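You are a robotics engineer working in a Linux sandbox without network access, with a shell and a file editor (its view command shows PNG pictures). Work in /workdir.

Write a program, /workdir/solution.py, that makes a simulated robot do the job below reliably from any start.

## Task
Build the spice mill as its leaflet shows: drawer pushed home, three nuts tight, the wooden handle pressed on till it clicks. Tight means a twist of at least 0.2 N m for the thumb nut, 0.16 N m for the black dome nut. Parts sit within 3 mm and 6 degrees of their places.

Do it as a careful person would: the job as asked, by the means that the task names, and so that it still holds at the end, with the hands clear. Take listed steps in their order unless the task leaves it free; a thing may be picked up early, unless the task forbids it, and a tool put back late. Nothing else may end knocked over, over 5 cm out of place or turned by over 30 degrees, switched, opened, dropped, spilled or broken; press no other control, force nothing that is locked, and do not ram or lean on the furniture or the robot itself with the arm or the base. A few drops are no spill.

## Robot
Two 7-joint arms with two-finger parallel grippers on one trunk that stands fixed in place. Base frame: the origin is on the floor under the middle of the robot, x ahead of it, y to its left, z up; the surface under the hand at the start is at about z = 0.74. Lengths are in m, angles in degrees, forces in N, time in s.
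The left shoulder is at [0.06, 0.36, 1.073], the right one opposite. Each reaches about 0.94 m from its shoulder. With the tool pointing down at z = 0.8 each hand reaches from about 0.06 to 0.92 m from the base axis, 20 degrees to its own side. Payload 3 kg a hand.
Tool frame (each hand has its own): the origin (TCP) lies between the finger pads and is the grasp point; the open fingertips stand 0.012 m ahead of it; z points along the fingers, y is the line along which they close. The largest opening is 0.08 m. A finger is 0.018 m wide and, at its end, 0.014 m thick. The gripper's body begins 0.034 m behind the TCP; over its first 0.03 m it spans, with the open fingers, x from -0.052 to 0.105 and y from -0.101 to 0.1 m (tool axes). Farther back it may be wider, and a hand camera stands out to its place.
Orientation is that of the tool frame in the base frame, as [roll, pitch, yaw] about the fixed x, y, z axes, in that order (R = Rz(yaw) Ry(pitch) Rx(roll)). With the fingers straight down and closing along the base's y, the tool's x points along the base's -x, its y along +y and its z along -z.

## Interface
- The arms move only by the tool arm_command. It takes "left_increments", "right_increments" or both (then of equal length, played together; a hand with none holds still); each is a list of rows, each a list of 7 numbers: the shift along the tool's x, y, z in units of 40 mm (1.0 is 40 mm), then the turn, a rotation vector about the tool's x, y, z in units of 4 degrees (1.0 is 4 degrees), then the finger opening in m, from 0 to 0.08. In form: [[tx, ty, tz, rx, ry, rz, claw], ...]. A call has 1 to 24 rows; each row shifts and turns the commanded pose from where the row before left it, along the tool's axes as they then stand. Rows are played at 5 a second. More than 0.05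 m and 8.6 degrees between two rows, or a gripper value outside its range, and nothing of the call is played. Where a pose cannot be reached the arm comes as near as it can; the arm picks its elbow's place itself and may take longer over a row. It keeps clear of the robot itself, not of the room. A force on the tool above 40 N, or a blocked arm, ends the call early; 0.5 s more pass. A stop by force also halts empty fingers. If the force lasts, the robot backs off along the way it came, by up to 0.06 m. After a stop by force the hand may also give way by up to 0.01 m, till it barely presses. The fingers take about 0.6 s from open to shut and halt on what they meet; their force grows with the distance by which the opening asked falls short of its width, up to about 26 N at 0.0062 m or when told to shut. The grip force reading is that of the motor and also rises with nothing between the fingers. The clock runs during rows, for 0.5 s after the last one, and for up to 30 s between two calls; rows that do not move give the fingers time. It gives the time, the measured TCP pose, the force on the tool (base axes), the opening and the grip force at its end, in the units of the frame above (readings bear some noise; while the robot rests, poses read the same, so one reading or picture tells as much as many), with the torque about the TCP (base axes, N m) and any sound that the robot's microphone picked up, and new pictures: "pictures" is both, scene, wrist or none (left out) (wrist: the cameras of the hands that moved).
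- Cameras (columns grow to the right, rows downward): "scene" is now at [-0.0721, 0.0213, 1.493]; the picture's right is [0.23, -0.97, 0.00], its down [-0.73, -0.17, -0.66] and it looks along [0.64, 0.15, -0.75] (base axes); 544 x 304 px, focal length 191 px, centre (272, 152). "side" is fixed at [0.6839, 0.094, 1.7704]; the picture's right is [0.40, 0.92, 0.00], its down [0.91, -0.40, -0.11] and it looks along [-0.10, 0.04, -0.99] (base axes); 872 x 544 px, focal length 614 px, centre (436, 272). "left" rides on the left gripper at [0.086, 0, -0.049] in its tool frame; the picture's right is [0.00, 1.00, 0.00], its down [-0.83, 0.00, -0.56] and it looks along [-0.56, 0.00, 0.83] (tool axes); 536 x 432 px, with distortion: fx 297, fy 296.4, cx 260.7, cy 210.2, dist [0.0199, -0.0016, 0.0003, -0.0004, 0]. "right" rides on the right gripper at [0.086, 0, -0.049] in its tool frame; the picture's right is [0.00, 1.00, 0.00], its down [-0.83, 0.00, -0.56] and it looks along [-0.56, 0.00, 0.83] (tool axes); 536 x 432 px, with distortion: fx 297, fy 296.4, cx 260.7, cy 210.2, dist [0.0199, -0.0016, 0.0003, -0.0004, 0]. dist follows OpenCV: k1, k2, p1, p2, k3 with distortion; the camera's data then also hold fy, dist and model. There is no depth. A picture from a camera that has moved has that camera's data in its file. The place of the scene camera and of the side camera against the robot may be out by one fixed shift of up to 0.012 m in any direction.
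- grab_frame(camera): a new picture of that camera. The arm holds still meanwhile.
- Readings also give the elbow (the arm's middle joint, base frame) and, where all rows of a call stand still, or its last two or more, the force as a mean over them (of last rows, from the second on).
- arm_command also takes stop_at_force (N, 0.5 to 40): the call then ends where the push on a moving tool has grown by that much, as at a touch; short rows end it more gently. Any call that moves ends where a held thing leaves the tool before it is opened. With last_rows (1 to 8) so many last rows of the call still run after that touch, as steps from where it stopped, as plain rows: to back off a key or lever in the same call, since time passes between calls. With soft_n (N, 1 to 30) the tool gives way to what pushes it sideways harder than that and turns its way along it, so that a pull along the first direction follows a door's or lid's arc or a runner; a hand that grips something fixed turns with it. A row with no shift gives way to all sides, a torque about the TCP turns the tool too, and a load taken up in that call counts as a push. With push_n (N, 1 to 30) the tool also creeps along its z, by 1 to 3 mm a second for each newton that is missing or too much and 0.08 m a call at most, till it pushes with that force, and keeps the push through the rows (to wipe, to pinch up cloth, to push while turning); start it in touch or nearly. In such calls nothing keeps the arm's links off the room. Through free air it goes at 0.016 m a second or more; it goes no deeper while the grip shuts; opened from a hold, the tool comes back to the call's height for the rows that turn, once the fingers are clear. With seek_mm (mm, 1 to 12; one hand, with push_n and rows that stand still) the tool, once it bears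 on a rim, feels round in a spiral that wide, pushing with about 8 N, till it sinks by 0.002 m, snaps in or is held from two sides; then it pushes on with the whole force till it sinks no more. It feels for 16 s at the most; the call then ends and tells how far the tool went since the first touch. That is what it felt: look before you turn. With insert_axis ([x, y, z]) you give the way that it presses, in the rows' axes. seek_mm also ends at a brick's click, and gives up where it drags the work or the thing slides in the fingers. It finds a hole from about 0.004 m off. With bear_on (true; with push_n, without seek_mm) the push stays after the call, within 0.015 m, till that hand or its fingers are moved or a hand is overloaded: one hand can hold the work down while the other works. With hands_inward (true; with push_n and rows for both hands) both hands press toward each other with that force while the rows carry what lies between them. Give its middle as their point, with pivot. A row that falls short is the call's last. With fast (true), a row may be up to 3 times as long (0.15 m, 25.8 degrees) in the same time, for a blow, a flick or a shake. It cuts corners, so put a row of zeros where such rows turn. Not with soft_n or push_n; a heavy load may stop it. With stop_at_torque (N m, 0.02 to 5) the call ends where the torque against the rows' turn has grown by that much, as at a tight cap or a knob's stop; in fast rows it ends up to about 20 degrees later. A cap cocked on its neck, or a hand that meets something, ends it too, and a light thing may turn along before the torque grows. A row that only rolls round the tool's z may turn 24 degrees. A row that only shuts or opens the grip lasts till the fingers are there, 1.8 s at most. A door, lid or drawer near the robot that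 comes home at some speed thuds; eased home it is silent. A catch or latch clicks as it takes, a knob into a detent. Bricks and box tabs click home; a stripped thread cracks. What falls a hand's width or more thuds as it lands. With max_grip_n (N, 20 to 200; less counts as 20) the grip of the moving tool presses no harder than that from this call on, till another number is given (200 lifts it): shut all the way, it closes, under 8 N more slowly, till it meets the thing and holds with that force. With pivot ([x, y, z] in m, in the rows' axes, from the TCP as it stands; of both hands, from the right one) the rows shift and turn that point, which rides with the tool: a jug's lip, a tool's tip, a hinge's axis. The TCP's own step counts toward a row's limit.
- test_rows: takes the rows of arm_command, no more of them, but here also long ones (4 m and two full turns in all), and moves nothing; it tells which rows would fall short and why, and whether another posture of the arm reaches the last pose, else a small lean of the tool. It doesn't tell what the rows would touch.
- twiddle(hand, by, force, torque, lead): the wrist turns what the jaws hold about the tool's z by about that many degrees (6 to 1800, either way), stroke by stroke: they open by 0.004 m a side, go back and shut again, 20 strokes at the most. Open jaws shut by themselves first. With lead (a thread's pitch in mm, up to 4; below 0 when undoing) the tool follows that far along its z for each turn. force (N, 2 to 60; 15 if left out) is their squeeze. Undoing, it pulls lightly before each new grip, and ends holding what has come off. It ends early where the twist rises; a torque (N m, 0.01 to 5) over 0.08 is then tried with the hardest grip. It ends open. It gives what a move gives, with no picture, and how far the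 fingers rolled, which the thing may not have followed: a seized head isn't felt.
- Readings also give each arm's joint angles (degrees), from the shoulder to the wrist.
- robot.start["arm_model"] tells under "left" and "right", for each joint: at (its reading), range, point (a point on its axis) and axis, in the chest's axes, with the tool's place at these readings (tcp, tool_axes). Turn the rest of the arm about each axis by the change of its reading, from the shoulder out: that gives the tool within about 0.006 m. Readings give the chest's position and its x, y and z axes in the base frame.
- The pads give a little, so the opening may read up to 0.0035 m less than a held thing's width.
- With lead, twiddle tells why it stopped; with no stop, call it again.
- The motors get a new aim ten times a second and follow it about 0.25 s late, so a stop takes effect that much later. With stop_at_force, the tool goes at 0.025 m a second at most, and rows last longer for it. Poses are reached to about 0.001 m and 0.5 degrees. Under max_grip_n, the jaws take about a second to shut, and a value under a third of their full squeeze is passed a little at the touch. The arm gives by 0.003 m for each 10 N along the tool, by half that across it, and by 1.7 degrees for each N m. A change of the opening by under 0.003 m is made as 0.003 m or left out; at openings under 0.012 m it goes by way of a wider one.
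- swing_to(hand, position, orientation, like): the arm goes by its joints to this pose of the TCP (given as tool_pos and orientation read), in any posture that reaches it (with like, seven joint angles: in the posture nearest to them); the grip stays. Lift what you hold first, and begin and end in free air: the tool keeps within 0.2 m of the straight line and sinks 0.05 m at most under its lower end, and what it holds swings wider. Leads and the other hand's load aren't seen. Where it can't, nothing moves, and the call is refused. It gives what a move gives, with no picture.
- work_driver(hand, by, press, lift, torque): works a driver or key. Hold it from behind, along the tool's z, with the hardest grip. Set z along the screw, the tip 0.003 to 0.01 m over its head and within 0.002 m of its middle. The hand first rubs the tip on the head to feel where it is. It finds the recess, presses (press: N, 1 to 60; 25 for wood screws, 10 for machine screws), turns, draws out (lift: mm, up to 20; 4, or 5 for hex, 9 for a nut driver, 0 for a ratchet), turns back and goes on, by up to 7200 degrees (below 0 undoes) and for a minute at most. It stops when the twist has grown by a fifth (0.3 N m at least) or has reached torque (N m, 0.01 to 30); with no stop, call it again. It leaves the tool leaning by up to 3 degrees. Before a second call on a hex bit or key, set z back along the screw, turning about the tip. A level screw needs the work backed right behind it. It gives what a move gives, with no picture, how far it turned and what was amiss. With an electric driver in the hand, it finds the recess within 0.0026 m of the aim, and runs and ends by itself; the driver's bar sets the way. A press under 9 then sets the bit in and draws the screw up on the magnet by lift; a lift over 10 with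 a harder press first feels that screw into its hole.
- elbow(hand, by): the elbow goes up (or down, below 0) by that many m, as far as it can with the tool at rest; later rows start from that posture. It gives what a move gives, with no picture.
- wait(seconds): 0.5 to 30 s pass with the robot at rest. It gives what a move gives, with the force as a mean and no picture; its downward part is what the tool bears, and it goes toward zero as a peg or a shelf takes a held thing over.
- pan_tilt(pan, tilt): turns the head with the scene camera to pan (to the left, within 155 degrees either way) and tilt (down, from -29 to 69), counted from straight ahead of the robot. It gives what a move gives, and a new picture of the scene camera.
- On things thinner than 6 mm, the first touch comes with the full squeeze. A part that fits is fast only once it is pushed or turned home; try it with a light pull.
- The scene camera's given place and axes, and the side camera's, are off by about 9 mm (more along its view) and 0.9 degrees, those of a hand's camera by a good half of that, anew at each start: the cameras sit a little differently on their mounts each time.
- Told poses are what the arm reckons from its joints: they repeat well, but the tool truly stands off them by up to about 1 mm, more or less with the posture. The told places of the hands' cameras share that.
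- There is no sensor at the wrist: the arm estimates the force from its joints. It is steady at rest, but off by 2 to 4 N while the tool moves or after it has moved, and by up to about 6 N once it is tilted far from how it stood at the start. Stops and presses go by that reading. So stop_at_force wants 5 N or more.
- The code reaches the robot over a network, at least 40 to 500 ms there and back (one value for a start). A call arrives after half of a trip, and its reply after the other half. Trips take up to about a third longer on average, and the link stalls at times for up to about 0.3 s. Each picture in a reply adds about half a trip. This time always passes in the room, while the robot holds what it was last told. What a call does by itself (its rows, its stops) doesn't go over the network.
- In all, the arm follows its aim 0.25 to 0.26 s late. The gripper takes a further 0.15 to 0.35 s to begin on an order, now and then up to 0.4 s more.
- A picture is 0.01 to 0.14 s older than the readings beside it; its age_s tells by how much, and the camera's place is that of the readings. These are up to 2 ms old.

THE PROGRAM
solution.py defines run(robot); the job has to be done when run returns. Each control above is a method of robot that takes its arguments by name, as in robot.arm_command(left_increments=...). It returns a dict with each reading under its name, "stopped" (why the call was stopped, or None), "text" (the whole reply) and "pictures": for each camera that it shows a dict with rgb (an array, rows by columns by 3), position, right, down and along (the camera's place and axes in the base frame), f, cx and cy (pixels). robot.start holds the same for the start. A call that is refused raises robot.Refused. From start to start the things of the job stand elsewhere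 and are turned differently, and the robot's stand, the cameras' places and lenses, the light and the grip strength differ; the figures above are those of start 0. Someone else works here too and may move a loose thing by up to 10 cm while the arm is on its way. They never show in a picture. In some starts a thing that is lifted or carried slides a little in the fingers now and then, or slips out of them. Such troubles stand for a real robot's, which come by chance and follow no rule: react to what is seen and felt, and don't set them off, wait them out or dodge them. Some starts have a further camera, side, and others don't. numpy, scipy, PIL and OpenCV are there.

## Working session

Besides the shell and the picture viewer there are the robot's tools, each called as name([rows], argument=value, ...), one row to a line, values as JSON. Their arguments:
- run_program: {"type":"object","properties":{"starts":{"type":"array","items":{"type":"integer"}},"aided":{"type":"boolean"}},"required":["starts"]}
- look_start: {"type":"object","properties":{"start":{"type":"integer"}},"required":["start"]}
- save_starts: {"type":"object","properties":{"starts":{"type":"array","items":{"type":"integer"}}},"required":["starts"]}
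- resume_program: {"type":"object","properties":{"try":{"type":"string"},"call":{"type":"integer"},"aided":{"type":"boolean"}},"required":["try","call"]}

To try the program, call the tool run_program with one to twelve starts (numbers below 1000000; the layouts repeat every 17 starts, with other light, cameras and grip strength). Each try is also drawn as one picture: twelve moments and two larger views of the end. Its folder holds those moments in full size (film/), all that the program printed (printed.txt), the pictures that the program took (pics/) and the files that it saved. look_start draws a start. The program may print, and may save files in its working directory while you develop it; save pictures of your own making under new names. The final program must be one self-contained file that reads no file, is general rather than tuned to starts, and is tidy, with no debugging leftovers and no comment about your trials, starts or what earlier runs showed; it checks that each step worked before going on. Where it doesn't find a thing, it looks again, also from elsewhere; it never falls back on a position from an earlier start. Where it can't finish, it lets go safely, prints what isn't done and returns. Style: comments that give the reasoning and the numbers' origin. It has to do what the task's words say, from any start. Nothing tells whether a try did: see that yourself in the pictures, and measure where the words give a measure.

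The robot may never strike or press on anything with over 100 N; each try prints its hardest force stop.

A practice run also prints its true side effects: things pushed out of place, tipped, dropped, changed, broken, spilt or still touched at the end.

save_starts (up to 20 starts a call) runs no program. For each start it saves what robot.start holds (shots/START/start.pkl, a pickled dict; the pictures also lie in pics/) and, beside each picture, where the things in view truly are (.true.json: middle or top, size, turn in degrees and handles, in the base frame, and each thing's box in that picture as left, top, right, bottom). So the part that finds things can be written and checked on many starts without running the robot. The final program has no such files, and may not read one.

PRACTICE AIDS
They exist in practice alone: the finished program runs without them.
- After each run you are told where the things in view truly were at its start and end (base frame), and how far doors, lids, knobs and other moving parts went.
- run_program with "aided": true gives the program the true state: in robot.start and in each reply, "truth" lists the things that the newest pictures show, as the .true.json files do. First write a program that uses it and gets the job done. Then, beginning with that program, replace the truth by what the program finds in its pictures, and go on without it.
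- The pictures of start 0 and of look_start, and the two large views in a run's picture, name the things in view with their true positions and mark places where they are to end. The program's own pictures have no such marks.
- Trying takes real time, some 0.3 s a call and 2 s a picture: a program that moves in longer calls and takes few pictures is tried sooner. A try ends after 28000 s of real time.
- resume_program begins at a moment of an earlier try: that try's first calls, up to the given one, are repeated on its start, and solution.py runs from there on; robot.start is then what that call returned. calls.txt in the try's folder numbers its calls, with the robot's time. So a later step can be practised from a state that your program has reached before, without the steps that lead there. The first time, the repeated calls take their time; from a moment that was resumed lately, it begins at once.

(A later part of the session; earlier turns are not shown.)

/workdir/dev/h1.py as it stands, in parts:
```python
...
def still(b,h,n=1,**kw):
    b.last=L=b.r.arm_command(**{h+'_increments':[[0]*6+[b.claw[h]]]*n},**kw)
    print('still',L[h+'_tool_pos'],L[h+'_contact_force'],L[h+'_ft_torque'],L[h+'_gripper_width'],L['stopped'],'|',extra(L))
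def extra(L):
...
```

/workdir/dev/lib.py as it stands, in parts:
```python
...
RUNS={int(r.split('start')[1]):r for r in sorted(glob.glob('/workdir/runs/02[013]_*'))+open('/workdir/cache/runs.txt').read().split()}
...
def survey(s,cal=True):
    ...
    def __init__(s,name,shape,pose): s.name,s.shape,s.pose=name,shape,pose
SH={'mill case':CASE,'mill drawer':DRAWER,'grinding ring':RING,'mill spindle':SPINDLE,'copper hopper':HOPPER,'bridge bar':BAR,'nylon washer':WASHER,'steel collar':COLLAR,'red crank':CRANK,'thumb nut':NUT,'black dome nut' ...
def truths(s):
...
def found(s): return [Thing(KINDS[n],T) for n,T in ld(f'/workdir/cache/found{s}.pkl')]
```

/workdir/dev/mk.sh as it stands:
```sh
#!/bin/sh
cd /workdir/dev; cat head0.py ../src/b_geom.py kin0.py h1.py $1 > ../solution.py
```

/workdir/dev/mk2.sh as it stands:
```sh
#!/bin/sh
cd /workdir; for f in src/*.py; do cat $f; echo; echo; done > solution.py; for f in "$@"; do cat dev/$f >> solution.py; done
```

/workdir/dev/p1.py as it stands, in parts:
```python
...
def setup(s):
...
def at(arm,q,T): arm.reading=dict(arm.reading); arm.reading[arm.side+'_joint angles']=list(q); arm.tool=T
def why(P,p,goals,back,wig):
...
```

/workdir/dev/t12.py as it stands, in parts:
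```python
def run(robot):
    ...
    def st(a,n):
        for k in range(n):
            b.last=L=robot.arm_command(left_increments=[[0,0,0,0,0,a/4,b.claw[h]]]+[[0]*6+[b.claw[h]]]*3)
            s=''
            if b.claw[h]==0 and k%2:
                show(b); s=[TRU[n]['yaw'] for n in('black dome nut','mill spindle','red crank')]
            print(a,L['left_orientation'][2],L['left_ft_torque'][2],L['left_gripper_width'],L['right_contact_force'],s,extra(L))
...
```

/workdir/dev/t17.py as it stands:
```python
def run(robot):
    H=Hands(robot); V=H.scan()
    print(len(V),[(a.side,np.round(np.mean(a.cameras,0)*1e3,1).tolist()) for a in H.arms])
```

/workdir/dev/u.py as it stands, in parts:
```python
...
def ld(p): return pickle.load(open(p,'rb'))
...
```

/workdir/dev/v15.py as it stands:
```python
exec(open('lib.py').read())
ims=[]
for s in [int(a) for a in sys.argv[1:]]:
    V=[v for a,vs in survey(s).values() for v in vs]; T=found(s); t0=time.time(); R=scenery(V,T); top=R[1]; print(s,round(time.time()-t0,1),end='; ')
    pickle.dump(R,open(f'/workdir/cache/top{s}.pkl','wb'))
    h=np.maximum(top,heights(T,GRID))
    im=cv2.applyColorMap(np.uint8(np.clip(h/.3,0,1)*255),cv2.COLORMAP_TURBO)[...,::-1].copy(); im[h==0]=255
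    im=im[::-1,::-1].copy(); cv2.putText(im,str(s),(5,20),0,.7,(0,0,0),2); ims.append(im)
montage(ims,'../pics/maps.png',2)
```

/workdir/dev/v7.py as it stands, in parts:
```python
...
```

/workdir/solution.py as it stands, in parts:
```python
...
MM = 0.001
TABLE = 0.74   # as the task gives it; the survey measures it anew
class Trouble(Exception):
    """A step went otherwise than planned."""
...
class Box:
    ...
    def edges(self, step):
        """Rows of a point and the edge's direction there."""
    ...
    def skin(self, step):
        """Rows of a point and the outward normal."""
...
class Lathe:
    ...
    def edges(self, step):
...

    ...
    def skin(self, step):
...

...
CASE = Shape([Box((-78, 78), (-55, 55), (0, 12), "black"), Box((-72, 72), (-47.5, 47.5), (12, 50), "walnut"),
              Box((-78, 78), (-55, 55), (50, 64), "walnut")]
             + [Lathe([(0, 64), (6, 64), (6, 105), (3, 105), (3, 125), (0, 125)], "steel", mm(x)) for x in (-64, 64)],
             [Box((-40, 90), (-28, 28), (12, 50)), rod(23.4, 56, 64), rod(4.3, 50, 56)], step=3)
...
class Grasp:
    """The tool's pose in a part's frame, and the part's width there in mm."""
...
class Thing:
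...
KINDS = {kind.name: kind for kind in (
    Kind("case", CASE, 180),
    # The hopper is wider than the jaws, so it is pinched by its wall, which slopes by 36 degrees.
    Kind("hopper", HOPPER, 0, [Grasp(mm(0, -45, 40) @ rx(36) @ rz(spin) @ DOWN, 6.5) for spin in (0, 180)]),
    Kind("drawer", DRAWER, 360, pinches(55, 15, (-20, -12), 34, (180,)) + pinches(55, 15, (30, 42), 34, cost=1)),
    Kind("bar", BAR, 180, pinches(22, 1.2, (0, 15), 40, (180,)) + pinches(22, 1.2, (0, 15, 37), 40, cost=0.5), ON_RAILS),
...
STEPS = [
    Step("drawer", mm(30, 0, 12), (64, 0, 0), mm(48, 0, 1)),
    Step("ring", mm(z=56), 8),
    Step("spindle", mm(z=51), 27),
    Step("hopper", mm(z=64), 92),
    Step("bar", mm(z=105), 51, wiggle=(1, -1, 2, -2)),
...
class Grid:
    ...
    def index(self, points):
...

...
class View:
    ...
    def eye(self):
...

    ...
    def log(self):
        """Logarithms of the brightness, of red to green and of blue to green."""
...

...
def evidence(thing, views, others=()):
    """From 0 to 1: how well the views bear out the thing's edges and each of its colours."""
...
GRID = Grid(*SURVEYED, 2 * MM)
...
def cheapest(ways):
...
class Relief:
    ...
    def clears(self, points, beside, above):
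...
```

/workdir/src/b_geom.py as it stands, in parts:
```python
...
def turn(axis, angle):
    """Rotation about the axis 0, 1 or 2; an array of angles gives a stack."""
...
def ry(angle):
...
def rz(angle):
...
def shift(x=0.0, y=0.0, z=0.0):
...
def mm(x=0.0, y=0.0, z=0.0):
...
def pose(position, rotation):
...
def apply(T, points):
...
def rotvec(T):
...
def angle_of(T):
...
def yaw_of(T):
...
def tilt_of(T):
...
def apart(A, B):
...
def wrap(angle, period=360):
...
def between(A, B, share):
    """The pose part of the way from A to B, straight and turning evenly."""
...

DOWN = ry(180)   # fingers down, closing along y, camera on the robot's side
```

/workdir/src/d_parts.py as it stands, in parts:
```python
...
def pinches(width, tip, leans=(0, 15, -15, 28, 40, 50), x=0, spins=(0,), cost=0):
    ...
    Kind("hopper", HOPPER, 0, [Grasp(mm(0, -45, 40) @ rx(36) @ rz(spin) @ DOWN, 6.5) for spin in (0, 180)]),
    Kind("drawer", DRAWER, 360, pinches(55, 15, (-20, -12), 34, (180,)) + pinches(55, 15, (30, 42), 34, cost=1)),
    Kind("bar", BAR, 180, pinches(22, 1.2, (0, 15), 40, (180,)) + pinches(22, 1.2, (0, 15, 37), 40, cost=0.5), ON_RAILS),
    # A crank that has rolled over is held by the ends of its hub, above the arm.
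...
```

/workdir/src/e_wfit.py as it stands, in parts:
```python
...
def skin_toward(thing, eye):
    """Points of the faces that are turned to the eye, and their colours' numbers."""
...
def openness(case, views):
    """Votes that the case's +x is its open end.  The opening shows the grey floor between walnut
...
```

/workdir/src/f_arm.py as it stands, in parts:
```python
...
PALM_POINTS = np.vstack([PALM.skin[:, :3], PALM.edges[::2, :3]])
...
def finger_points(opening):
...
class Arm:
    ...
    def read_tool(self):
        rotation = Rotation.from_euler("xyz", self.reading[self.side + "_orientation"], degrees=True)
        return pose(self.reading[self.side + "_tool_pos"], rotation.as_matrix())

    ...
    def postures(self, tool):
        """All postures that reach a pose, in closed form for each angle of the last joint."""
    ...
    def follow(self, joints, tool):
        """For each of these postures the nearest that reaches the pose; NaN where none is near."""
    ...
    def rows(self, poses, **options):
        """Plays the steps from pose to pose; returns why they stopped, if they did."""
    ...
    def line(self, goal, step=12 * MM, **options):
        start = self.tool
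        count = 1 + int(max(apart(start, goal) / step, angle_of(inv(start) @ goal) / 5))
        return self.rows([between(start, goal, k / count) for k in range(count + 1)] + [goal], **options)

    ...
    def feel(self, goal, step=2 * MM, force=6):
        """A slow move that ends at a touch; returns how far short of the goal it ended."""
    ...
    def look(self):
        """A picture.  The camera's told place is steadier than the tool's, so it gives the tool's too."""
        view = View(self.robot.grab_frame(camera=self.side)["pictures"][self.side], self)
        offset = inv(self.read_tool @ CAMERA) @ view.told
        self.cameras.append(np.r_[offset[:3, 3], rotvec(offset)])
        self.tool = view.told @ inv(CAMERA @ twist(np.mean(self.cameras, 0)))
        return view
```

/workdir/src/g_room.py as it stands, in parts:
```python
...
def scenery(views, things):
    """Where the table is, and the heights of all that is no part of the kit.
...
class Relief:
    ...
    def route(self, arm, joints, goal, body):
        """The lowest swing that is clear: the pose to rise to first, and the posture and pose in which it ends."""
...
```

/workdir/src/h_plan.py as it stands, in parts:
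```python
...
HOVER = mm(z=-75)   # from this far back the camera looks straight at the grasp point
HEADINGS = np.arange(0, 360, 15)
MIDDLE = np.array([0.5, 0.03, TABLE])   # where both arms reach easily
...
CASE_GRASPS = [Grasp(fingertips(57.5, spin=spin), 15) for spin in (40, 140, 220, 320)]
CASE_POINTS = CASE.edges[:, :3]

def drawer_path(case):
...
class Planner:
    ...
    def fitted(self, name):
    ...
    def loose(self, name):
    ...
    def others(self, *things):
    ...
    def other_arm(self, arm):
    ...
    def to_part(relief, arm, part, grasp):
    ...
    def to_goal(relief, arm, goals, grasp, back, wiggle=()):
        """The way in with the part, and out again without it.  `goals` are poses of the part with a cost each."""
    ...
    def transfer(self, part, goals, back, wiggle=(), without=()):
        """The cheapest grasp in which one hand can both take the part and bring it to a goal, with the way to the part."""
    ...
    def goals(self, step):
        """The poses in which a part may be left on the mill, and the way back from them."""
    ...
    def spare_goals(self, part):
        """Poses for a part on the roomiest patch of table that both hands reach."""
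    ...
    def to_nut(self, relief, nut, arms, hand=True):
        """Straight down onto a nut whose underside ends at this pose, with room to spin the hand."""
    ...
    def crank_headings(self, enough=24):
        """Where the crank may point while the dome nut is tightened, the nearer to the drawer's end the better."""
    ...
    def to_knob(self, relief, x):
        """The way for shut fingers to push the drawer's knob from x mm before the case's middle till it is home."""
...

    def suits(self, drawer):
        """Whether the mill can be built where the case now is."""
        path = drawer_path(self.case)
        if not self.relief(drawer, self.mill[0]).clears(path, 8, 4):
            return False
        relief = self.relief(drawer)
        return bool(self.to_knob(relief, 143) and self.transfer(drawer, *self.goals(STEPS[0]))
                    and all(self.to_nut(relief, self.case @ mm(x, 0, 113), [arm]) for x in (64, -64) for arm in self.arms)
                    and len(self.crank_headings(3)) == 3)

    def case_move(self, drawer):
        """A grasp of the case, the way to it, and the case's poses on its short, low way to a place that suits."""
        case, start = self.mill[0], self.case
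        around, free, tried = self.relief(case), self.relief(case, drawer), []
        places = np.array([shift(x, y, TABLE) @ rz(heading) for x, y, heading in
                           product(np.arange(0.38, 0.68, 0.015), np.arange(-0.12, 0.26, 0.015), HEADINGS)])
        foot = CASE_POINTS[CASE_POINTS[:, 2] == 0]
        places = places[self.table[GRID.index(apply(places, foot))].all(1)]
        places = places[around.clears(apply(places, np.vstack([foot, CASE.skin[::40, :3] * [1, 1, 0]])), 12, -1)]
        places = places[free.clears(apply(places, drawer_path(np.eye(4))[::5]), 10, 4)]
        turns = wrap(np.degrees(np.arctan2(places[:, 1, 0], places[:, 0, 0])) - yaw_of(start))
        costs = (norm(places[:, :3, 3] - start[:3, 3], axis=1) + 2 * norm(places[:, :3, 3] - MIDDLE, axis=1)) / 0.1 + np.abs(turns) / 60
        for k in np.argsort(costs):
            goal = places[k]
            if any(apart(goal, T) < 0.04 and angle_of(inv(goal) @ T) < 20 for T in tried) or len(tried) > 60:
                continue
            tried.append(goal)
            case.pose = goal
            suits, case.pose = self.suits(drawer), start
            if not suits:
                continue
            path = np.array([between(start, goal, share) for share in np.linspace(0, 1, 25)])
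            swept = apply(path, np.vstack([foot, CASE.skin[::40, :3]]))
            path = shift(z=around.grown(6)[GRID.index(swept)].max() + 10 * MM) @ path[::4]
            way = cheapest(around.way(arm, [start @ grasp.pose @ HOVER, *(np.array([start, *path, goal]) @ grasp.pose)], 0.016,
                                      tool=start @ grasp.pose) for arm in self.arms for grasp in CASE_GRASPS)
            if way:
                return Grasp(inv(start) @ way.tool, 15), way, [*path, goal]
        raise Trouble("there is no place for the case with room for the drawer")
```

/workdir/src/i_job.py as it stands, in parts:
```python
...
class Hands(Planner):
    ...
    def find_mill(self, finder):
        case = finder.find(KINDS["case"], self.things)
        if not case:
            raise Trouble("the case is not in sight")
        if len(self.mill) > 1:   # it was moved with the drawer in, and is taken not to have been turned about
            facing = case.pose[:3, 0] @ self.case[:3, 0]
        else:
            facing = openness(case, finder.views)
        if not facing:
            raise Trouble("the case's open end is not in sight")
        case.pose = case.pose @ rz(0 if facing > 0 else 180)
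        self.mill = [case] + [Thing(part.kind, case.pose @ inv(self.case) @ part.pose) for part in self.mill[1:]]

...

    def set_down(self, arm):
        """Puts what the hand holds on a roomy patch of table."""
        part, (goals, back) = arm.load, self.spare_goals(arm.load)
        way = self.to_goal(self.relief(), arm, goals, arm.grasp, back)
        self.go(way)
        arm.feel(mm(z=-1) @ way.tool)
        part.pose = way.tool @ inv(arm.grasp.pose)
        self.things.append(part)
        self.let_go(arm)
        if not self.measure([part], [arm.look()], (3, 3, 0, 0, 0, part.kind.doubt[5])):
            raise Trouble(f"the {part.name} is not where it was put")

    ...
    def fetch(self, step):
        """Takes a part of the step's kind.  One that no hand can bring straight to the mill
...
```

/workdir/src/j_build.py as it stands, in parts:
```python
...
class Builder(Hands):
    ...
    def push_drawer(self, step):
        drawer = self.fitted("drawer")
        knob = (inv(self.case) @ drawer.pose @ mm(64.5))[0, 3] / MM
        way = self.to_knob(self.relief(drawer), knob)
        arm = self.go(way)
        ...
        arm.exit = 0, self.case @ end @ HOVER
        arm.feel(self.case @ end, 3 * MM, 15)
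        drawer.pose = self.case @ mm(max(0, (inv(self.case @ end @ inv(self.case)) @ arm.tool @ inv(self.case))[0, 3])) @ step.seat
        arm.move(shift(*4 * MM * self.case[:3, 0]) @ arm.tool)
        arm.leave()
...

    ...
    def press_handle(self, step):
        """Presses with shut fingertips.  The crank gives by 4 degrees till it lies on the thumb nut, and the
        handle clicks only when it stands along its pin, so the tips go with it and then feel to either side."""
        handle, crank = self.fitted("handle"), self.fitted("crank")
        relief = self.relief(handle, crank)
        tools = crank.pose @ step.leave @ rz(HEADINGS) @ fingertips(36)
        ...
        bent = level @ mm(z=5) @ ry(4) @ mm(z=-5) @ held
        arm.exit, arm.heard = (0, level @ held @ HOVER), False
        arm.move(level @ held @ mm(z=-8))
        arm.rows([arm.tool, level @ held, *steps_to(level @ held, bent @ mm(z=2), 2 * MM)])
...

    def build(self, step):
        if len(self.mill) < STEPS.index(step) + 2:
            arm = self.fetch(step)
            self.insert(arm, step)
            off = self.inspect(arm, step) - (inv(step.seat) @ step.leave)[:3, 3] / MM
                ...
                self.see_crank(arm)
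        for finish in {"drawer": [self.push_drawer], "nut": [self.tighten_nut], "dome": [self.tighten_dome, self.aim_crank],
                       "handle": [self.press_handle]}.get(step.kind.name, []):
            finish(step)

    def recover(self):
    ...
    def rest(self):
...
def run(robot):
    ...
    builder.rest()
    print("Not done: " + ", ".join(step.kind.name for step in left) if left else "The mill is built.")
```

```bash
cd /workdir && python - <<'EOF'
def sub(f,a,b,n=1):
    s=open(f).read(); assert s.count(a)>=1,(f,a); open(f,'w').write(s.replace(a,b,n))
sub('src/b_geom.py','''DOWN = ry(180)''','''def steps_to(A, B, step):
    """Poses after A up to B, at most `step` and 5 degrees apart."""
    count = 1 + int(max(apart(A, B) / step, angle_of(inv(A) @ B) / 5))
    return [between(A, B, (k + 1) / count) for k in range(count)]


DOWN = ry(180)''')
sub('src/f_arm.py','''        start = self.tool
        count = 1 + int(max(apart(start, goal) / step, angle_of(inv(start) @ goal) / 5))
        return self.rows([between(start, goal, k / count) for k in range(count + 1)] + [goal], **options)''',
'''        return self.rows([self.tool, *steps_to(self.tool, goal, step), goal], **options)''')
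f='src/j_build.py'
sub(f,'''        arm.feel(self.case @ end, 3 * MM, 15)
        drawer.pose = self.case @ mm(max(0, (inv(self.case @ end @ inv(self.case)) @ arm.tool @ inv(self.case))[0, 3])) @ step.seat
''','''        drawer.pose = self.case @ shift(max(0, arm.feel(self.case @ end, 3 * MM, 15) - 1.5 * MM)) @ step.seat
''')
sub(f,'''        arm.exit, arm.heard = (0, level @ held @ HOVER), False
''','''        arm.exit = 0, level @ held @ HOVER
''')
sub(f,'''        handle, crank = self.fitted("handle"), self.fitted("crank")
''','''        if any(arm.heard for arm in self.arms):
            return
        handle, crank = self.fitted("handle"), self.fitted("crank")
''')
sub(f,'''            arm = self.fetch(step)
''','''            arm, self.finished = self.fetch(step), 0
            self.arms[0].heard = self.arms[1].heard = False
''')
sub(f,'''        for finish in {"drawer": [self.push_drawer], "nut": [self.tighten_nut], "dome": [self.tighten_dome, self.aim_crank],
                       "handle": [self.press_handle]}.get(step.kind.name, []):
            finish(step)
''','''        finish = {"drawer": [self.push_drawer], "nut": [self.tighten_nut], "dome": [self.tighten_dome, self.aim_crank],
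                  "handle": [self.press_handle]}.get(step.kind.name, [])
        for work in finish[self.finished:]:
            work(step)
            self.finished += 1
''')
sub('src/i_job.py','''        self.mill = [case] + [Thing(part.kind, case.pose @ inv(self.case) @ part.pose) for part in self.mill[1:]]''',
'''        self.mill = [case] + [Thing(part.kind, case.pose @ inv(self.case) @ part.pose) for part in self.mill[1:]]''')
s=open('src/h_plan.py').read()
s=s[:s.index('    def suits(')]+'''    def suits(self, drawer):
        """Whether the drawer can go in and the nuts be tightened where the case now is."""
        if not self.relief(drawer, self.mill[0]).clears(drawer_path(self.case), 8, 4):
            return False
        relief = self.relief(drawer)
        return bool(self.to_knob(relief, 143) and self.transfer(drawer, *self.goals(STEPS[0]))
                    and all(self.to_nut(relief, self.case @ mm(x, 0, 113), [arm]) for x in (64, -64) for arm in self.arms)
                    and len(self.crank_headings(3)) == 3)

    def hindered(self):
        """How many parts the growing mill would keep the hands from, each at its turn."""
        things, mill, count = self.things, self.mill, 0
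        self.things, self.mill = list(things), list(mill)
        for step in STEPS:
            for part in self.loose(step.kind.name)[:1]:
                with_mill, without = (apart(part.pose, self.case) > 0.3 or any(
                    self.to_part(relief, arm, part, grasp) for grasp in part.kind.grasps for arm in self.arms)
                    for relief in (self.relief(part), self.relief(part, *self.mill)))
                count += without and not with_mill
                self.things.remove(part)
            self.mill.append(Thing(step.kind, self.fitted(step.on).pose @ step.seat))
        self.things, self.mill = things, mill
        return count

    def case_places(self, drawer):
        """Free places for the case with room for the drawer, the near and central ones first."""
        case, start, tried = self.mill[0], self.case, []
        places = np.array([shift(x, y, TABLE) @ rz(heading) for x, y, heading in
                           product(np.arange(0.38, 0.68, 0.015), np.arange(-0.12, 0.26, 0.015), HEADINGS)])
        places = places[self.table[GRID.index(apply(places, CASE_FOOT))].all(1)]
        places = places[self.relief(case).clears(apply(places, CASE_FOOT), 12, -1)]
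        places = places[self.relief(case, drawer).clears(apply(places, drawer_path(np.eye(4))[::5]), 10, 4)]
        turns = wrap(np.degrees(np.arctan2(places[:, 1, 0], places[:, 0, 0])) - yaw_of(start))
        costs = (norm(places[:, :3, 3] - start[:3, 3], axis=1) + 2 * norm(places[:, :3, 3] - MIDDLE, axis=1)) / 0.1 + np.abs(turns) / 60
        for place in places[np.argsort(costs)]:
            if len(tried) < 60 and not any(apart(place, T) < 0.04 and angle_of(inv(place) @ T) < 20 for T in tried):
                tried.append(place)
        return tried

    def carry(self, goal):
        """A grasp of the case, the way to it, and the case's poses on its short, low way to the goal."""
        start, relief = self.case, self.relief(self.mill[0])
        path = np.array([between(start, goal, share) for share in np.linspace(0, 1, 25)])
        # The arm sags by 5 mm under the case's 17 N.
        path = [*shift(z=relief.grown(6)[GRID.index(apply(path, CASE_FOOT))].max() + 15 * MM) @ path[::4], goal]
        way = cheapest(relief.way(arm, [start @ grasp.pose @ HOVER, *np.array([start, *path]) @ grasp.pose], 0.016,
                                  tool=start @ grasp.pose) for arm in self.arms for grasp in CASE_GRASPS)
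        return way and (Grasp(inv(start) @ way.tool, 15), way, path)

    def case_move(self):
        """How to carry the case to the best place for building; None if it stands there."""
        if not self.loose("drawer"):
            raise Trouble("the drawer is not in sight")
        drawer, case, start, options = self.loose("drawer")[0], self.mill[0], self.case, []
        for goal in [start, *self.case_places(drawer)]:
            case.pose = goal
            flaws = self.hindered() if self.suits(drawer) else None
            case.pose = start
            move = flaws is not None and goal is not start and self.carry(goal)
            if flaws is not None and (move or goal is start):
                options.append((flaws, move or None))
                if not flaws or len(options) > 8:
                    break
        if not options:
            raise Trouble("there is no place for the case with room for the drawer")
        return min(options, key=lambda option: option[0])[1]
'''
s=s.replace('CASE_POINTS = CASE.edges[:, :3]','CASE_FOOT = np.vstack([CASE.edges[CASE.edges[:, 2] == 0, :3], CASE.skin[::40, :3] * [1, 1, 0]])')
open('src/h_plan.py','w').write(s)
EOF
cat > dev/h2.py <<'EOF'


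# ---- dev harness: logs belief against truth
import pickle, time, traceback, builtins
LOG = open('log.txt', 'w')
def L(*a): builtins.print(*a, file=LOG, flush=True)
def print(*a): L('PRINT', *a); builtins.print(*a)
NM={'case':'mill case','drawer':'mill drawer','ring':'grinding ring','spindle':'mill spindle','hopper':'copper hopper','bar':'bridge bar','washer':'nylon washer','collar':'steel collar','crank':'red crank','nut':'thumb nut','dome':'black dome nut','handle':'wooden crank handle','rest':'mill parts rest','holder':'spindle holder'}
class Spy:
    def __init__(s, r): s.r=r; s.start=r.start; s.Refused=r.Refused; s.n=N0; s.pics={}; s.truth=[]; s.last=r.start
    def __getattr__(s, k):
        def f(**kw):
            try: R=getattr(s.r,k)(**kw)
            except s.Refused as e: L('REFUSED',k,e); raise
            s.n+=1
            if R.get('truth'): s.truth=R['truth']
            if k!='grab_frame': s.last=R
            else: s.pics[kw['camera']]=s.pics.get(kw['camera'],0)+1
            h=kw.get('hand') or ('left' if 'left_increments' in kw else 'right')
            if k=='twiddle' or R.get('stopped') or R.get('heard') or 'push_n' in kw:
                L(f'    #{s.n}',k,h,R.get(h+'_tool_pos'),R.get(h+'_contact_force'),R.get('stopped'),'heard',R.get('heard'),[R.get(x) for x in('fingers rolled','strokes') if x in R])
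            return R
        return f
def vs(spy, t, frame=None):
    c=[x for x in spy.truth if x['name']==NM[t.name]]
    if not c: return 'no truth'
    x=min(c,key=lambda x:norm(np.array(x['centre'])-t.middle)); d=(t.middle-x['centre'])*1e3
    out=f"err {d.round(1).tolist()}"
    if t.kind.period: out+=f" yaw {wrap(yaw_of(t.pose)-x['yaw'],t.kind.period):.1f}"
    return out+f" tilt {tilt_of(t.pose):.0f}/{x['tilt']}"
def wrapm(cls, name, after):
    old=getattr(cls,name)
    def f(self,*a,**k):
        r=old(self,*a,**k); after(self,r,*a,**k); return r
    setattr(cls,name,f)
SPY=None; N0=0; STATE=None; VIEWS=[]
def m_after(self,r,things,views,*a,**k):
    L(f'   #{SPY.n} measure {things[0].name}x{len(things)} {len(views)}v ev {evidence(things[0],views,self.others(things[0])):.2f} {"ok" if r else "NO"}',vs(SPY,things[0]))
wrapm(Builder,'measure',m_after)
wrapm(Builder,'inspect',lambda s,r,arm,step: L('   inspect',step.kind.name,r.round(1).tolist()))
wrapm(Builder,'survey',lambda s,r: L(f'  #{SPY.n} survey',[t.name for t in s.things],s.case[:2,3].round(3),round(yaw_of(s.case))))
wrapm(Builder,'take',lambda s,r,part,grasp,way: L(f'  #{SPY.n} took {part.name} {r.side} lean {tilt_of(r.tool@DOWN):.0f} width {r.opening*1e3:.1f} cost {way.cost:.1f}'))
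wrapm(Builder,'set_down',lambda s,r,arm: L(f'  #{SPY.n} set down'))
wrapm(Builder,'case_move',lambda s,r: L('  case move',r and (r[2][-1][:2,3].round(3),round(yaw_of(r[2][-1])),r[1].arm.side)))
wrapm(Arm,'feel',lambda s,r,*a,**k: L(f'    #{SPY.n} feel short {r*1e3:.1f}'))
_fit=fit
def fit(things,views,doubt,others=(),frame=None):
    T=things[0].pose; _fit(things,views,doubt,others,frame)
    if len(views)==1:
        VIEWS.append((SPY.n,views[0].arm.side,views[0].pose,[(t.name,t.pose) for t in things],T))
        if frame is not None and any(a.load is things[0] for a in B.arms):
            D=inv(frame)@things[0].pose@inv(T)@frame; L(f'   #{SPY.n} in hand',(D[:3,3]*1e3).round(1).tolist(),np.degrees(rotvec(D)).round(1).tolist(),f'ev {evidence(things[0],views,others):.2f}',vs(SPY,things[0]))
_persist=Builder.persist
def persist(self,work,*a):
    L(f'== #{SPY.n} t={SPY.last["t"]:.0f}',a[0].kind.name if a else 'case')
    if self.mill:
        st=dict(n=SPY.n,things=[(t.name,t.pose) for t in self.things],mill=[(t.name,t.pose) for t in self.mill],table=self.table,scenery=self.scenery,
                arms=[(a.mount,a.cast,a.cameras,a.claw,a.shoulder) for a in self.arms],step=STEPS.index(a[0]))
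        pickle.dump(st,open(f'state{st["step"]}.pkl','wb'))
    return _persist(self,work,*a)
Builder.persist=persist
def run(robot):
    global SPY,B
    SPY=Spy(robot); B=Builder(SPY); left=list(STEPS); t0=time.time()
    try:
        if STATE:
            B.things,B.mill=([Thing(KINDS[n],T) for n,T in STATE[k]] for k in('things','mill')); B.table,B.scenery=STATE['table'],STATE['scenery']
            for a,x in zip(B.arms,STATE['arms']): a.mount,a.cast,a.cameras,a.claw,a.shoulder=x
            left=left[STATE['step']:]
        if STATE or B.persist(B.settle_case):
            while left and B.persist(B.build,left[0]): left.pop(0)
        B.rest()
        print("Not done: " + ", ".join(step.kind.name for step in left) if left else "The mill is built.", f'{SPY.n} calls, t={SPY.last["t"]:.0f}, real {time.time()-t0:.0f}')
    except Exception: print(traceback.format_exc()[-900:])
    pickle.dump(VIEWS,open('views.pkl','wb'))
EOF
dev/mk2.sh h2.py && python -c "
import ast;ast.parse(open('solution.py').read())" && python -m pyflakes solution.py 2>/dev/null | head
```

```text
(no output)
```

run_program(starts=[4], aided=true)

```text
start 4: the program ran to its end; ended at 495 s after 280 calls; force stops 0; side effects: none; picture: runs/024_start4/film.png
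truly, at the start (base frame, m): mill case middle [0.484, 0.02, 0.802], turned -120.0 degrees; mill drawer middle [0.44, -0.174, 0.758], turned -59.0 degrees; grinding ring middle [0.623, 0.046, 0.751], turned -143.0 degrees; mill spindle middle [0.445, 0.212, 0.792], turned -26.0 degrees; copper hopper middle [0.569, 0.223, 0.76], turned -116.0 degrees; bridge bar middle [0.616, -0.161, 0.758], turned -81.0 degrees; nylon washer middle [0.725, -0.115, 0.756], turned -81.0 degrees; steel collar middle [0.724, 0.455, 0.748], turned -14.0 degrees; red crank middle [0.784, -0.188, 0.751], turned -120.0 degrees; thumb nut middle [0.642, 0.329, 0.747], turned -89.0 degrees; thumb nut middle [0.75, 0.015, 0.747], turned -37.0 degrees; black dome nut middle [0.67, 0.402, 0.751], turned -59.0 degrees; wooden crank handle middle [0.702, 0.098, 0.753], turned 118.0 degrees; spindle holder middle [0.505, 0.35, 0.749], turned -90.0 degrees; brass post middle [0.5, -0.319, 0.787], turned -90.0 degrees; mill parts rest middle [0.67, -0.153, 0.747], turned -81.0 degrees
truly, at the end (base frame, m): mill case middle [0.484, 0.02, 0.802], turned -120.0 degrees; mill drawer middle [0.44, -0.174, 0.758], turned -59.0 degrees; grinding ring middle [0.623, 0.046, 0.751], turned -143.0 degrees; mill spindle middle [0.445, 0.212, 0.792], turned -26.0 degrees; copper hopper middle [0.569, 0.223, 0.76], turned -116.0 degrees; bridge bar middle [0.616, -0.161, 0.758], turned -81.0 degrees; nylon washer middle [0.725, -0.115, 0.756], turned -81.0 degrees; steel collar middle [0.724, 0.455, 0.748], turned -14.0 degrees; red crank middle [0.784, -0.188, 0.751], turned -120.0 degrees; thumb nut middle [0.642, 0.329, 0.747], turned -89.0 degrees; thumb nut middle [0.75, 0.015, 0.747], turned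 -37.0 degrees; black dome nut middle [0.67, 0.402, 0.751], turned -59.0 degrees; wooden crank handle middle [0.702, 0.098, 0.753], turned 118.0 degrees; brass post middle [0.5, -0.363, 0.787], turned -90.0 degrees; brass post middle [0.5, -0.319, 0.787], turned -90.0 degrees; brass post middle [0.5, -0.407, 0.787], turned -90.0 degrees
Attempt 1 failed: there is no place for the case with room for the drawer.
Attempt 2 failed: there is no place for the case with room for the drawer.
Attempt 3 failed: there is no place for the case with room for the drawer.
Attempt 4 failed: there is no place for the case with room for the drawer.
Attempt 5 failed: there is no place for the case with room for the drawer.
Attempt 6 failed: there is no place for the case with room for the drawer.
Not done: drawer, ring, spindle, hopper, bar, nut, nut, washer, collar, crank, dome, handle 280 calls, t=495, real 385
```

```bash
cd /workdir && echo /workdir/runs/024_start4 >> cache/runs.txt && ls runs/024_start4 && ls runs/024_start4/pics | head -30 | tr '\n' ' '; head -8 runs/024_start4/log.txt; cd dev && python v7.py 4 && python v15.py 4
```

```text
calls.txt
film
film.png
log.txt
pics
printed.txt
solution.py
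views.pkl
000_left.json 000_left.png 000_right.json 000_right.png 000_scene.json 000_scene.png 000_side.json 000_side.png 003_left.json 003_left.png 006_left.json 006_left.png 008_left.json 008_left.png 011_left.json 011_left.png 013_left.json 013_left.png 016_left.json 016_left.png 018_left.json 018_left.png 020_left.json 020_left.png 023_left.json 023_left.png 026_left.json 026_left.png 028_left.json 028_left.png == #0 t=0 case
  #46 survey ['hopper', 'drawer', 'bar', 'crank', 'washer', 'ring', 'nut', 'nut', 'spindle', 'dome', 'collar', 'rest', 'holder', 'handle'] [0.483 0.021] -119
PRINT Attempt 1 failed: there is no place for the case with room for the drawer.
   #93 measure hopperx1 5v ev 0.60 ok err [-0.8, 1.0, 0.0] tilt 0/0
   #93 measure drawerx1 5v ev 0.44 ok err [-0.2, -1.4, -0.3] yaw -0.1 tilt 0/0
   #93 measure barx1 5v ev 0.64 ok err [-0.2, -2.2, 0.0] yaw -0.6 tilt 0/0
   #93 measure crankx1 5v ev 0.57 ok err [-0.5, -1.5, -0.6] yaw 0.2 tilt 4/0
   #93 measure washerx1 5v ev 0.76 ok err [-0.2, -1.0, 0.0] tilt 0/0
4 23  left 5.7mm 0.40 right 4.0mm 0.42 cas 1.3 hop 1.5 dra 1.6 bar 2.3 cra 1.7 was 1.1 rin 0.2 nut 2.0 nut 0.6 spi 1.0 dom 1.5 col 2.8 res 1.8 hol 1.0 han 1.3
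4 4.3; 
```

View /workdir/pics/maps.png

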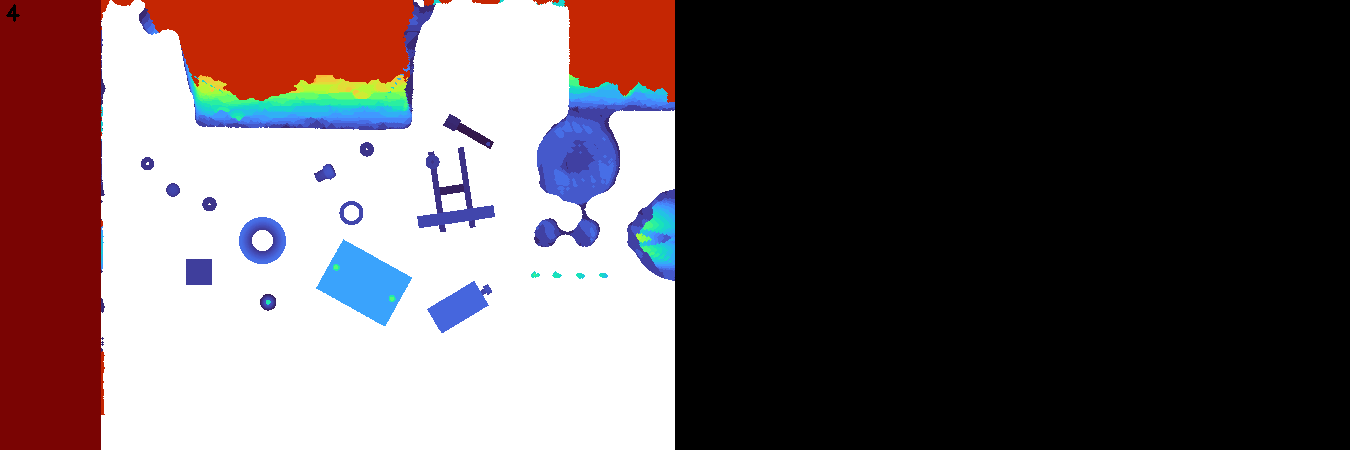

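```bash
cd /workdir/dev && cat > p5.py <<'EOF'
exec(open('p1.py').read().split("if __name__")[0])
s=int(sys.argv[1]); P=setup(s)
for a in P.arms: at(a,a.park_joints,a.park)
dr=P.loose('drawer')[0]; st=P.case
for goal in [st]+P.case_places(dr)[:int(sys.argv[2])]:
    P.mill[0].pose=goal; R=P.relief(dr)
    print(goal[:2,3].round(2),round(yaw_of(goal)),'corridor',P.relief(dr,P.mill[0]).clears(drawer_path(P.case),8,4),'knob',bool(P.to_knob(R,143)),'transfer',bool(P.transfer(dr,*P.goals(STEPS[0]))),
      'nuts',[int(bool(P.to_nut(R,P.case@mm(x,0,113),[a]))) for x in (64,-64) for a in P.arms],'crank',[(h,round(c,1)) for h,c in P.crank_headings(3)])
EOF
python p5.py 4 4
```

```text
[0.48 0.02] -119 corridor True knob True transfer False nuts [1, 1, 1, 1] crank [(np.float64(0.0), np.float64(3.2)), (np.float64(15.0), np.float64(2.1)), (np.float64(-15.0), np.float64(7.7))]
[0.5  0.03] -120 corridor True knob True transfer False nuts [1, 1, 1, 1] crank [(np.float64(0.0), np.float64(2.8)), (np.float64(15.0), np.float64(2.1)), (np.float64(30.0), np.float64(4.3))]
[0.5  0.03] -90 corridor True knob True transfer False nuts [1, 1, 1, 1] crank [(np.float64(0.0), np.float64(3.8)), (np.float64(15.0), np.float64(1.5)), (np.float64(-15.0), np.float64(2.1))]
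[0.49 0.03] -150 corridor True knob False transfer False nuts [1, 1, 1, 1] crank [(np.float64(15.0), np.float64(7.8)), (np.float64(30.0), np.float64(3.5)), (np.float64(45.0), np.float64(2.7))]
[0.47 0.  ] -120 corridor True knob True transfer False nuts [1, 1, 1, 1] crank [(np.float64(0.0), np.float64(3.6)), (np.float64(15.0), np.float64(2.5)), (np.float64(-15.0), np.float64(7.7))]
```

```bash
cd /workdir/dev && cat > p6.py <<'EOF'
exec(open('p1.py').read().split("if __name__")[0])
s=int(sys.argv[1]); P=setup(s)
for a in P.arms: at(a,a.park_joints,a.park)
dr=P.loose('drawer')[0]; goals,back=P.goals(STEPS[0]); R=P.relief(dr)
print(why(P,dr,goals,back,()))
for g in dr.kind.grasps:
    print(round(tilt_of(g.pose@DOWN)),[(bool(P.to_part(R,a,dr,g)),bool(P.to_goal(R,a,goals,g,back))) for a in P.arms])
    T=dr.pose@g.pose; path=np.array([T,T@mm(z=-25),T@mm(z=-50),T@HOVER])
    print('  ',R.clears(apply(path,finger_points(g.opening)),2,.3),R.clears(apply(path,PALM_POINTS),4,2.5))
    pts=apply(path,PALM_POINTS).reshape(-1,3); bad=pts[pts[:,2]-TABLE-.0025<=R.grown(4)[GRID.index(pts)]]; print('  ',bad[:3].round(3).tolist())
EOF
python p6.py 4
```

```text
[ 0.439 -0.175  0.74 ] top1 all/tips/palm/both/ik/way [4 4 1 1 1 1] seat 2
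12 [(False, False), (False, False)]
   [ True  True  True  True] [False False False False]
   [[0.499, -0.31, 0.812], [0.501, -0.313, 0.817], [0.505, -0.315, 0.817]]
20 [(False, True), (False, True)]
   [ True  True  True  True] [False False False False]
   [[0.501, -0.314, 0.796], [0.499, -0.31, 0.784], [0.504, -0.318, 0.802]]
30 [(False, False), (True, False)]
   [ True  True  True  True] [ True  True  True  True]
   []
42 [(False, False), (False, False)]
   [ True  True  True  True] [ True False False False]
   [[0.504, -0.314, 0.824], [0.497, -0.313, 0.828], [0.503, -0.314, 0.832]]
```

```bash
cd /workdir && python - <<'EOF'
def sub(f,a,b,n=1):
    s=open(f).read(); assert s.count(a)>=1,(f,a); open(f,'w').write(s.replace(a,b,n))
sub('src/h_plan.py','''        relief = self.relief(drawer)
        return bool(self.to_knob(relief, 143) and self.transfer(drawer, *self.goals(STEPS[0]))
''','''        relief, (goals, back) = self.relief(drawer), self.goals(STEPS[0])
        return bool(self.to_knob(relief, 143)
                    and any(self.to_goal(relief, arm, goals, grasp, back) for grasp in drawer.kind.grasps for arm in self.arms)
''')
sub('src/d_parts.py','''pinches(55, 15, (30, 42), 34, cost=1)),''','''pinches(55, 15, (30, 42), 34, cost=1)
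         + pinches(55, 15, (0, 30), -5, (0, 180), 3)),''')
EOF
cat > dev/p1.py <<'EOF'
exec(open('lib.py').read())
class FR:
    Refused=KeyError
    def __init__(s,k): s.start=start(k%17)
def setup(s):
    P=Planner(FR(s)); T=found(s); V=[v for a,vs in survey(s).values() for v in vs]
    if openness(T[0],V)<0: T[0].pose=T[0].pose@rz(180)
    f=f'/workdir/cache/top{s}.pkl'
    if not os.path.exists(f): pickle.dump(scenery(V,T),open(f,'wb'))
    P.mill,P.things=T[:1],T[1:]; P.table,P.scenery=ld(f)
    return P
def goto(P,arm,w,body=None):
    if body is None: body=np.vstack([PALM_POINTS,finger_points(w.opening)])
    r=P.relief().route(arm,w.joints,w.hover,body)
    txt='NOROUTE' if r is None else f'{(r[0][2,3]-arm.tool[2,3])*100:.0f}/{(r[2][2,3]-w.hover[2,3])*100:.0f}'
    at(arm,w.joints,w.hover); return txt
def at(arm,q,T): arm.reading=dict(arm.reading); arm.reading[arm.side+'_joint angles']=list(q); arm.tool=T
def why(P,p,goals,back,wig):
    R=P.relief(p); out=f'top{int(R.clears(skin_toward(p, p.middle + [0, 0, 9])[0], 0, -4))}'
    n=np.zeros(6,int)
    for g in p.kind.grasps:
        for T in p.pose@p.kind.turns@g.pose:
            path=np.array([T,T@mm(z=-25),T@mm(z=-50),T@HOVER]); ti=R.clears(apply(path,finger_points(g.opening)).reshape(-1,3),2,.3); pa=R.clears(apply(path,PALM_POINTS).reshape(-1,3),4,2.5)
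            n[0]+=1; n[1]+=ti; n[2]+=pa; n[3]+=ti and pa
            if ti and pa:
                n[4]+=any(len(a.postures(T)) and len(a.postures(T@HOVER)) for a in P.arms); n[5]+=any(bool(R.way(a,[T@HOVER,T],g.opening)) for a in P.arms)
    return f'{p.pose[:3,3].round(3)} {out} all/tips/palm/both/ik/way {n} seat {sum(bool(P.to_goal(R,a,goals,g,back,wig)) for g in p.kind.grasps for a in P.arms)}'
if __name__=='__main__':
  for s in [int(a) for a in sys.argv[1:]] or sorted(RUNS):
    P=setup(s); t0=time.time()
    for a in P.arms: at(a,a.park_joints,a.park)
    out=f'{s}: case {P.case[:2,3].round(2)} {yaw_of(P.case):.0f} '
    try:
        m=P.case_move()
        if m: g,w,path=m; P.mill[0].pose=path[-1]; out+=f'-> {P.case[:2,3].round(2)} {yaw_of(P.case):.0f} lift {(path[0][2,3]-TABLE)*1e3:.0f} {w.arm.side} '
    except Trouble as e: out+=str(e)
    out+=f'({time.time()-t0:.0f}s)'
    for st in STEPS:
        parts=P.loose(st.kind.name)
        if not parts: out+=f' {st.kind.name}:missing'; P.mill.append(Thing(st.kind,P.fitted(st.on).pose@st.seat)); continue
        goals,back=P.goals(st)
        for p in parts:
            r=P.transfer(p,goals,back,st.wiggle)
            if r: break
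        if r is None:
            stage=bool(P.transfer(p,*P.spare_goals(p))); out+=f' {p.name}:'+('staged' if stage else 'NONE')
            if not stage: print('     ?',s,p.name,why(P,p,goals,back,st.wiggle))
            P.things.remove(p); p.pose=P.fitted(st.on).pose@st.seat
        else:
            g,w=r; a=w.arm; o=P.other_arm(a); at(o,o.park_joints,o.park); r1=goto(P,a,w); P.things.remove(p)
            at(a,a.follow(w.joints,w.tool),w.tool)
            w2=P.to_goal(P.relief(),a,goals,g,back,st.wiggle)
            r2=goto(P,a,w2,np.vstack([PALM_POINTS,finger_points(g.width),apply(inv(g.pose),p.shape.edges[:,:3])]))
            p.pose=w2.tool@inv(g.pose)@inv(st.leave)@st.seat
            if w.cost+w2.cost>4 or 'NO' in r1+r2 or tilt_of(g.pose@DOWN)>30 and p.name not in('hopper','handle'): out+=f' {p.name}:{a.side[0]} {tilt_of(g.pose@DOWN):.0f}° {w.cost:.1f}+{w2.cost:.1f} [{r1} {r2}]'
            if p.name=='crank': out+=f' az{yaw_of(inv(P.case)@p.pose):.0f}'; p.pose=P.case@st.seat
        P.mill.append(p)
    print(out,f'({time.time()-t0:.0f}s)',flush=True)
EOF
cd dev && python p1.py 4 11 2; ./mk2.sh h2.py
```

```text
     ? 4 crank [ 0.804 -0.156  0.739] top1 all/tips/palm/both/ik/way [22 10  5  0  0  0] seat 44
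     ? 4 handle [0.693 0.115 0.749] top1 all/tips/palm/both/ik/way [144   6   3   0   0   0] seat 11
4: case [0.48 0.02] -119 (4s) drawer:staged crank:NONE handle:NONE (25s)
11: case [0.55 0.23] 20 -> [0.5  0.21] 30 lift 15 left (12s) drawer:staged az30 (23s)
2: case [0.48 0.23] -69 -> [0.53 0.08] -75 lift 15 left (2s) drawer:l 20° 3.2+3.2 [0/3 8/12] az30 dome:l 50° 3.2+0.3 [0/12 NOROUTE] (14s)
```

run_program(starts=[4], aided=true)

```text
start 4: the program ran to its end; ended at 862 s after 442 calls; force stops 0; side effects: none; picture: runs/025_start4/film.png
truly, at the start (base frame, m): mill case middle [0.484, 0.02, 0.802], turned -120.0 degrees; mill drawer middle [0.44, -0.174, 0.758], turned -59.0 degrees; grinding ring middle [0.623, 0.046, 0.751], turned -143.0 degrees; mill spindle middle [0.445, 0.212, 0.792], turned -26.0 degrees; copper hopper middle [0.569, 0.223, 0.76], turned -116.0 degrees; bridge bar middle [0.616, -0.161, 0.758], turned -81.0 degrees; nylon washer middle [0.725, -0.115, 0.756], turned -81.0 degrees; steel collar middle [0.724, 0.455, 0.748], turned -14.0 degrees; red crank middle [0.784, -0.188, 0.751], turned -120.0 degrees; thumb nut middle [0.642, 0.329, 0.747], turned -89.0 degrees; thumb nut middle [0.75, 0.015, 0.747], turned -37.0 degrees; black dome nut middle [0.67, 0.402, 0.751], turned -59.0 degrees; wooden crank handle middle [0.702, 0.098, 0.753], turned 118.0 degrees; spindle holder middle [0.505, 0.35, 0.749], turned -90.0 degrees; brass post middle [0.5, -0.319, 0.787], turned -90.0 degrees; mill parts rest middle [0.67, -0.153, 0.747], turned -81.0 degrees
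truly, at the end (base frame, m): mill case middle [0.484, 0.02, 0.802], turned -120.0 degrees; mill drawer middle [0.334, 0.122, 0.758], turned 60.0 degrees; grinding ring middle [0.623, 0.046, 0.751], turned -143.0 degrees; mill spindle middle [0.445, 0.212, 0.792], turned -26.0 degrees; copper hopper middle [0.569, 0.223, 0.76], turned -116.0 degrees; bridge bar middle [0.616, -0.161, 0.758], turned -81.0 degrees; nylon washer middle [0.725, -0.115, 0.756], turned -81.0 degrees; steel collar middle [0.724, 0.455, 0.748], turned -14.0 degrees; red crank middle [0.784, -0.188, 0.751], turned -120.0 degrees; thumb nut middle [0.642, 0.329, 0.747], turned -89.0 degrees; thumb nut middle [0.75, 0.015, 0.747], turned -37.0 degrees; black dome nut middle [0.67, 0.402, 0.751], turned -59.0 degrees; wooden crank handle middle [0.702, 0.098, 0.753], turned 118.0 degrees; brass post middle [0.5, -0.363, 0.787], turned -90.0 degrees; brass post middle [0.5, -0.319, 0.787], turned -90.0 degrees; brass post middle [0.5, -0.407, 0.787], turned -90.0 degrees
Attempt 1 failed: no hand can get at the drawer.
Attempt 2 failed: no hand can get at the drawer.
Attempt 3 failed: the right arm finds no clear way.
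Attempt 4 failed: the right arm finds no clear way.
Attempt 5 failed: the right arm finds no clear way.
Attempt 6 failed: the right arm finds no clear way.
Not done: drawer, ring, spindle, hopper, bar, nut, nut, washer, collar, crank, dome, handle 442 calls, t=862, real 791
```

```bash
cd /workdir && grep -v "measure\|feel" runs/025_start4/log.txt | cut -c1-200 | head -30; dev/mk2.sh t17.py; sed -i 's/^    print(len(V).*/    print(len(V))/' solution.py; tail -3 solution.py
```

```text
== #0 t=0 case
  #46 survey ['hopper', 'drawer', 'bar', 'crank', 'washer', 'ring', 'nut', 'nut', 'spindle', 'dome', 'collar', 'rest', 'holder', 'handle'] [0.483 0.02 ] -119
  case move None
== #46 t=71 drawer
  #53 took drawer right lean 0 width 55.5 cost 0.3
    #57 arm_command right [0.3275, 0.1186, 0.7665] [-1.9, 0.0, 0.5] stopped in row 13 (right hand): the force on the tool changed by as much as was asked; the commanded pose now lies on the row's line
  #60 set down
  #66 took drawer right lean 0 width 55.5 cost 0.6
  #71 set down
  #77 took drawer right lean 0 width 55.5 cost 0.6
    #79 arm_command right [0.3278, 0.119, 0.7673] [-1.9, -0.7, 1.0] stopped in row 13 (right hand): the force on the tool changed by as much as was asked; the commanded pose now lies on the row's line
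  #82 set down
  #88 took drawer right lean 0 width 55.5 cost 0.6
  #93 set down
PRINT Attempt 1 failed: no hand can get at the drawer.
  #141 survey ['hopper', 'bar', 'crank', 'washer', 'ring', 'nut', 'nut', 'spindle', 'dome', 'collar', 'rest', 'holder', 'handle', 'drawer'] [0.483 0.021] -119
  #148 took drawer right lean 0 width 55.5 cost 1.2
  #153 set down
  #159 took drawer right lean 0 width 55.5 cost 0.9
  #164 set down
  #172 took drawer right lean 0 width 55.6 cost 1.3
  #177 set down
  #183 took drawer right lean 0 width 55.5 cost 1.2
  #188 set down
PRINT Attempt 2 failed: no hand can get at the drawer.
  #235 survey ['hopper', 'bar', 'crank', 'washer', 'ring', 'nut', 'nut', 'spindle', 'dome', 'collar', 'rest', 'holder', 'handle', 'drawer'] [0.483 0.021] -119
  #242 took drawer right lean 0 width 55.5 cost 2.1
  #247 set down
  #253 took drawer right lean 20 width 55.9 cost 1.5
PRINT Attempt 3 failed: the right arm finds no clear way.
def run(robot):
    H=Hands(robot); V=H.scan()
    print(len(V))
```

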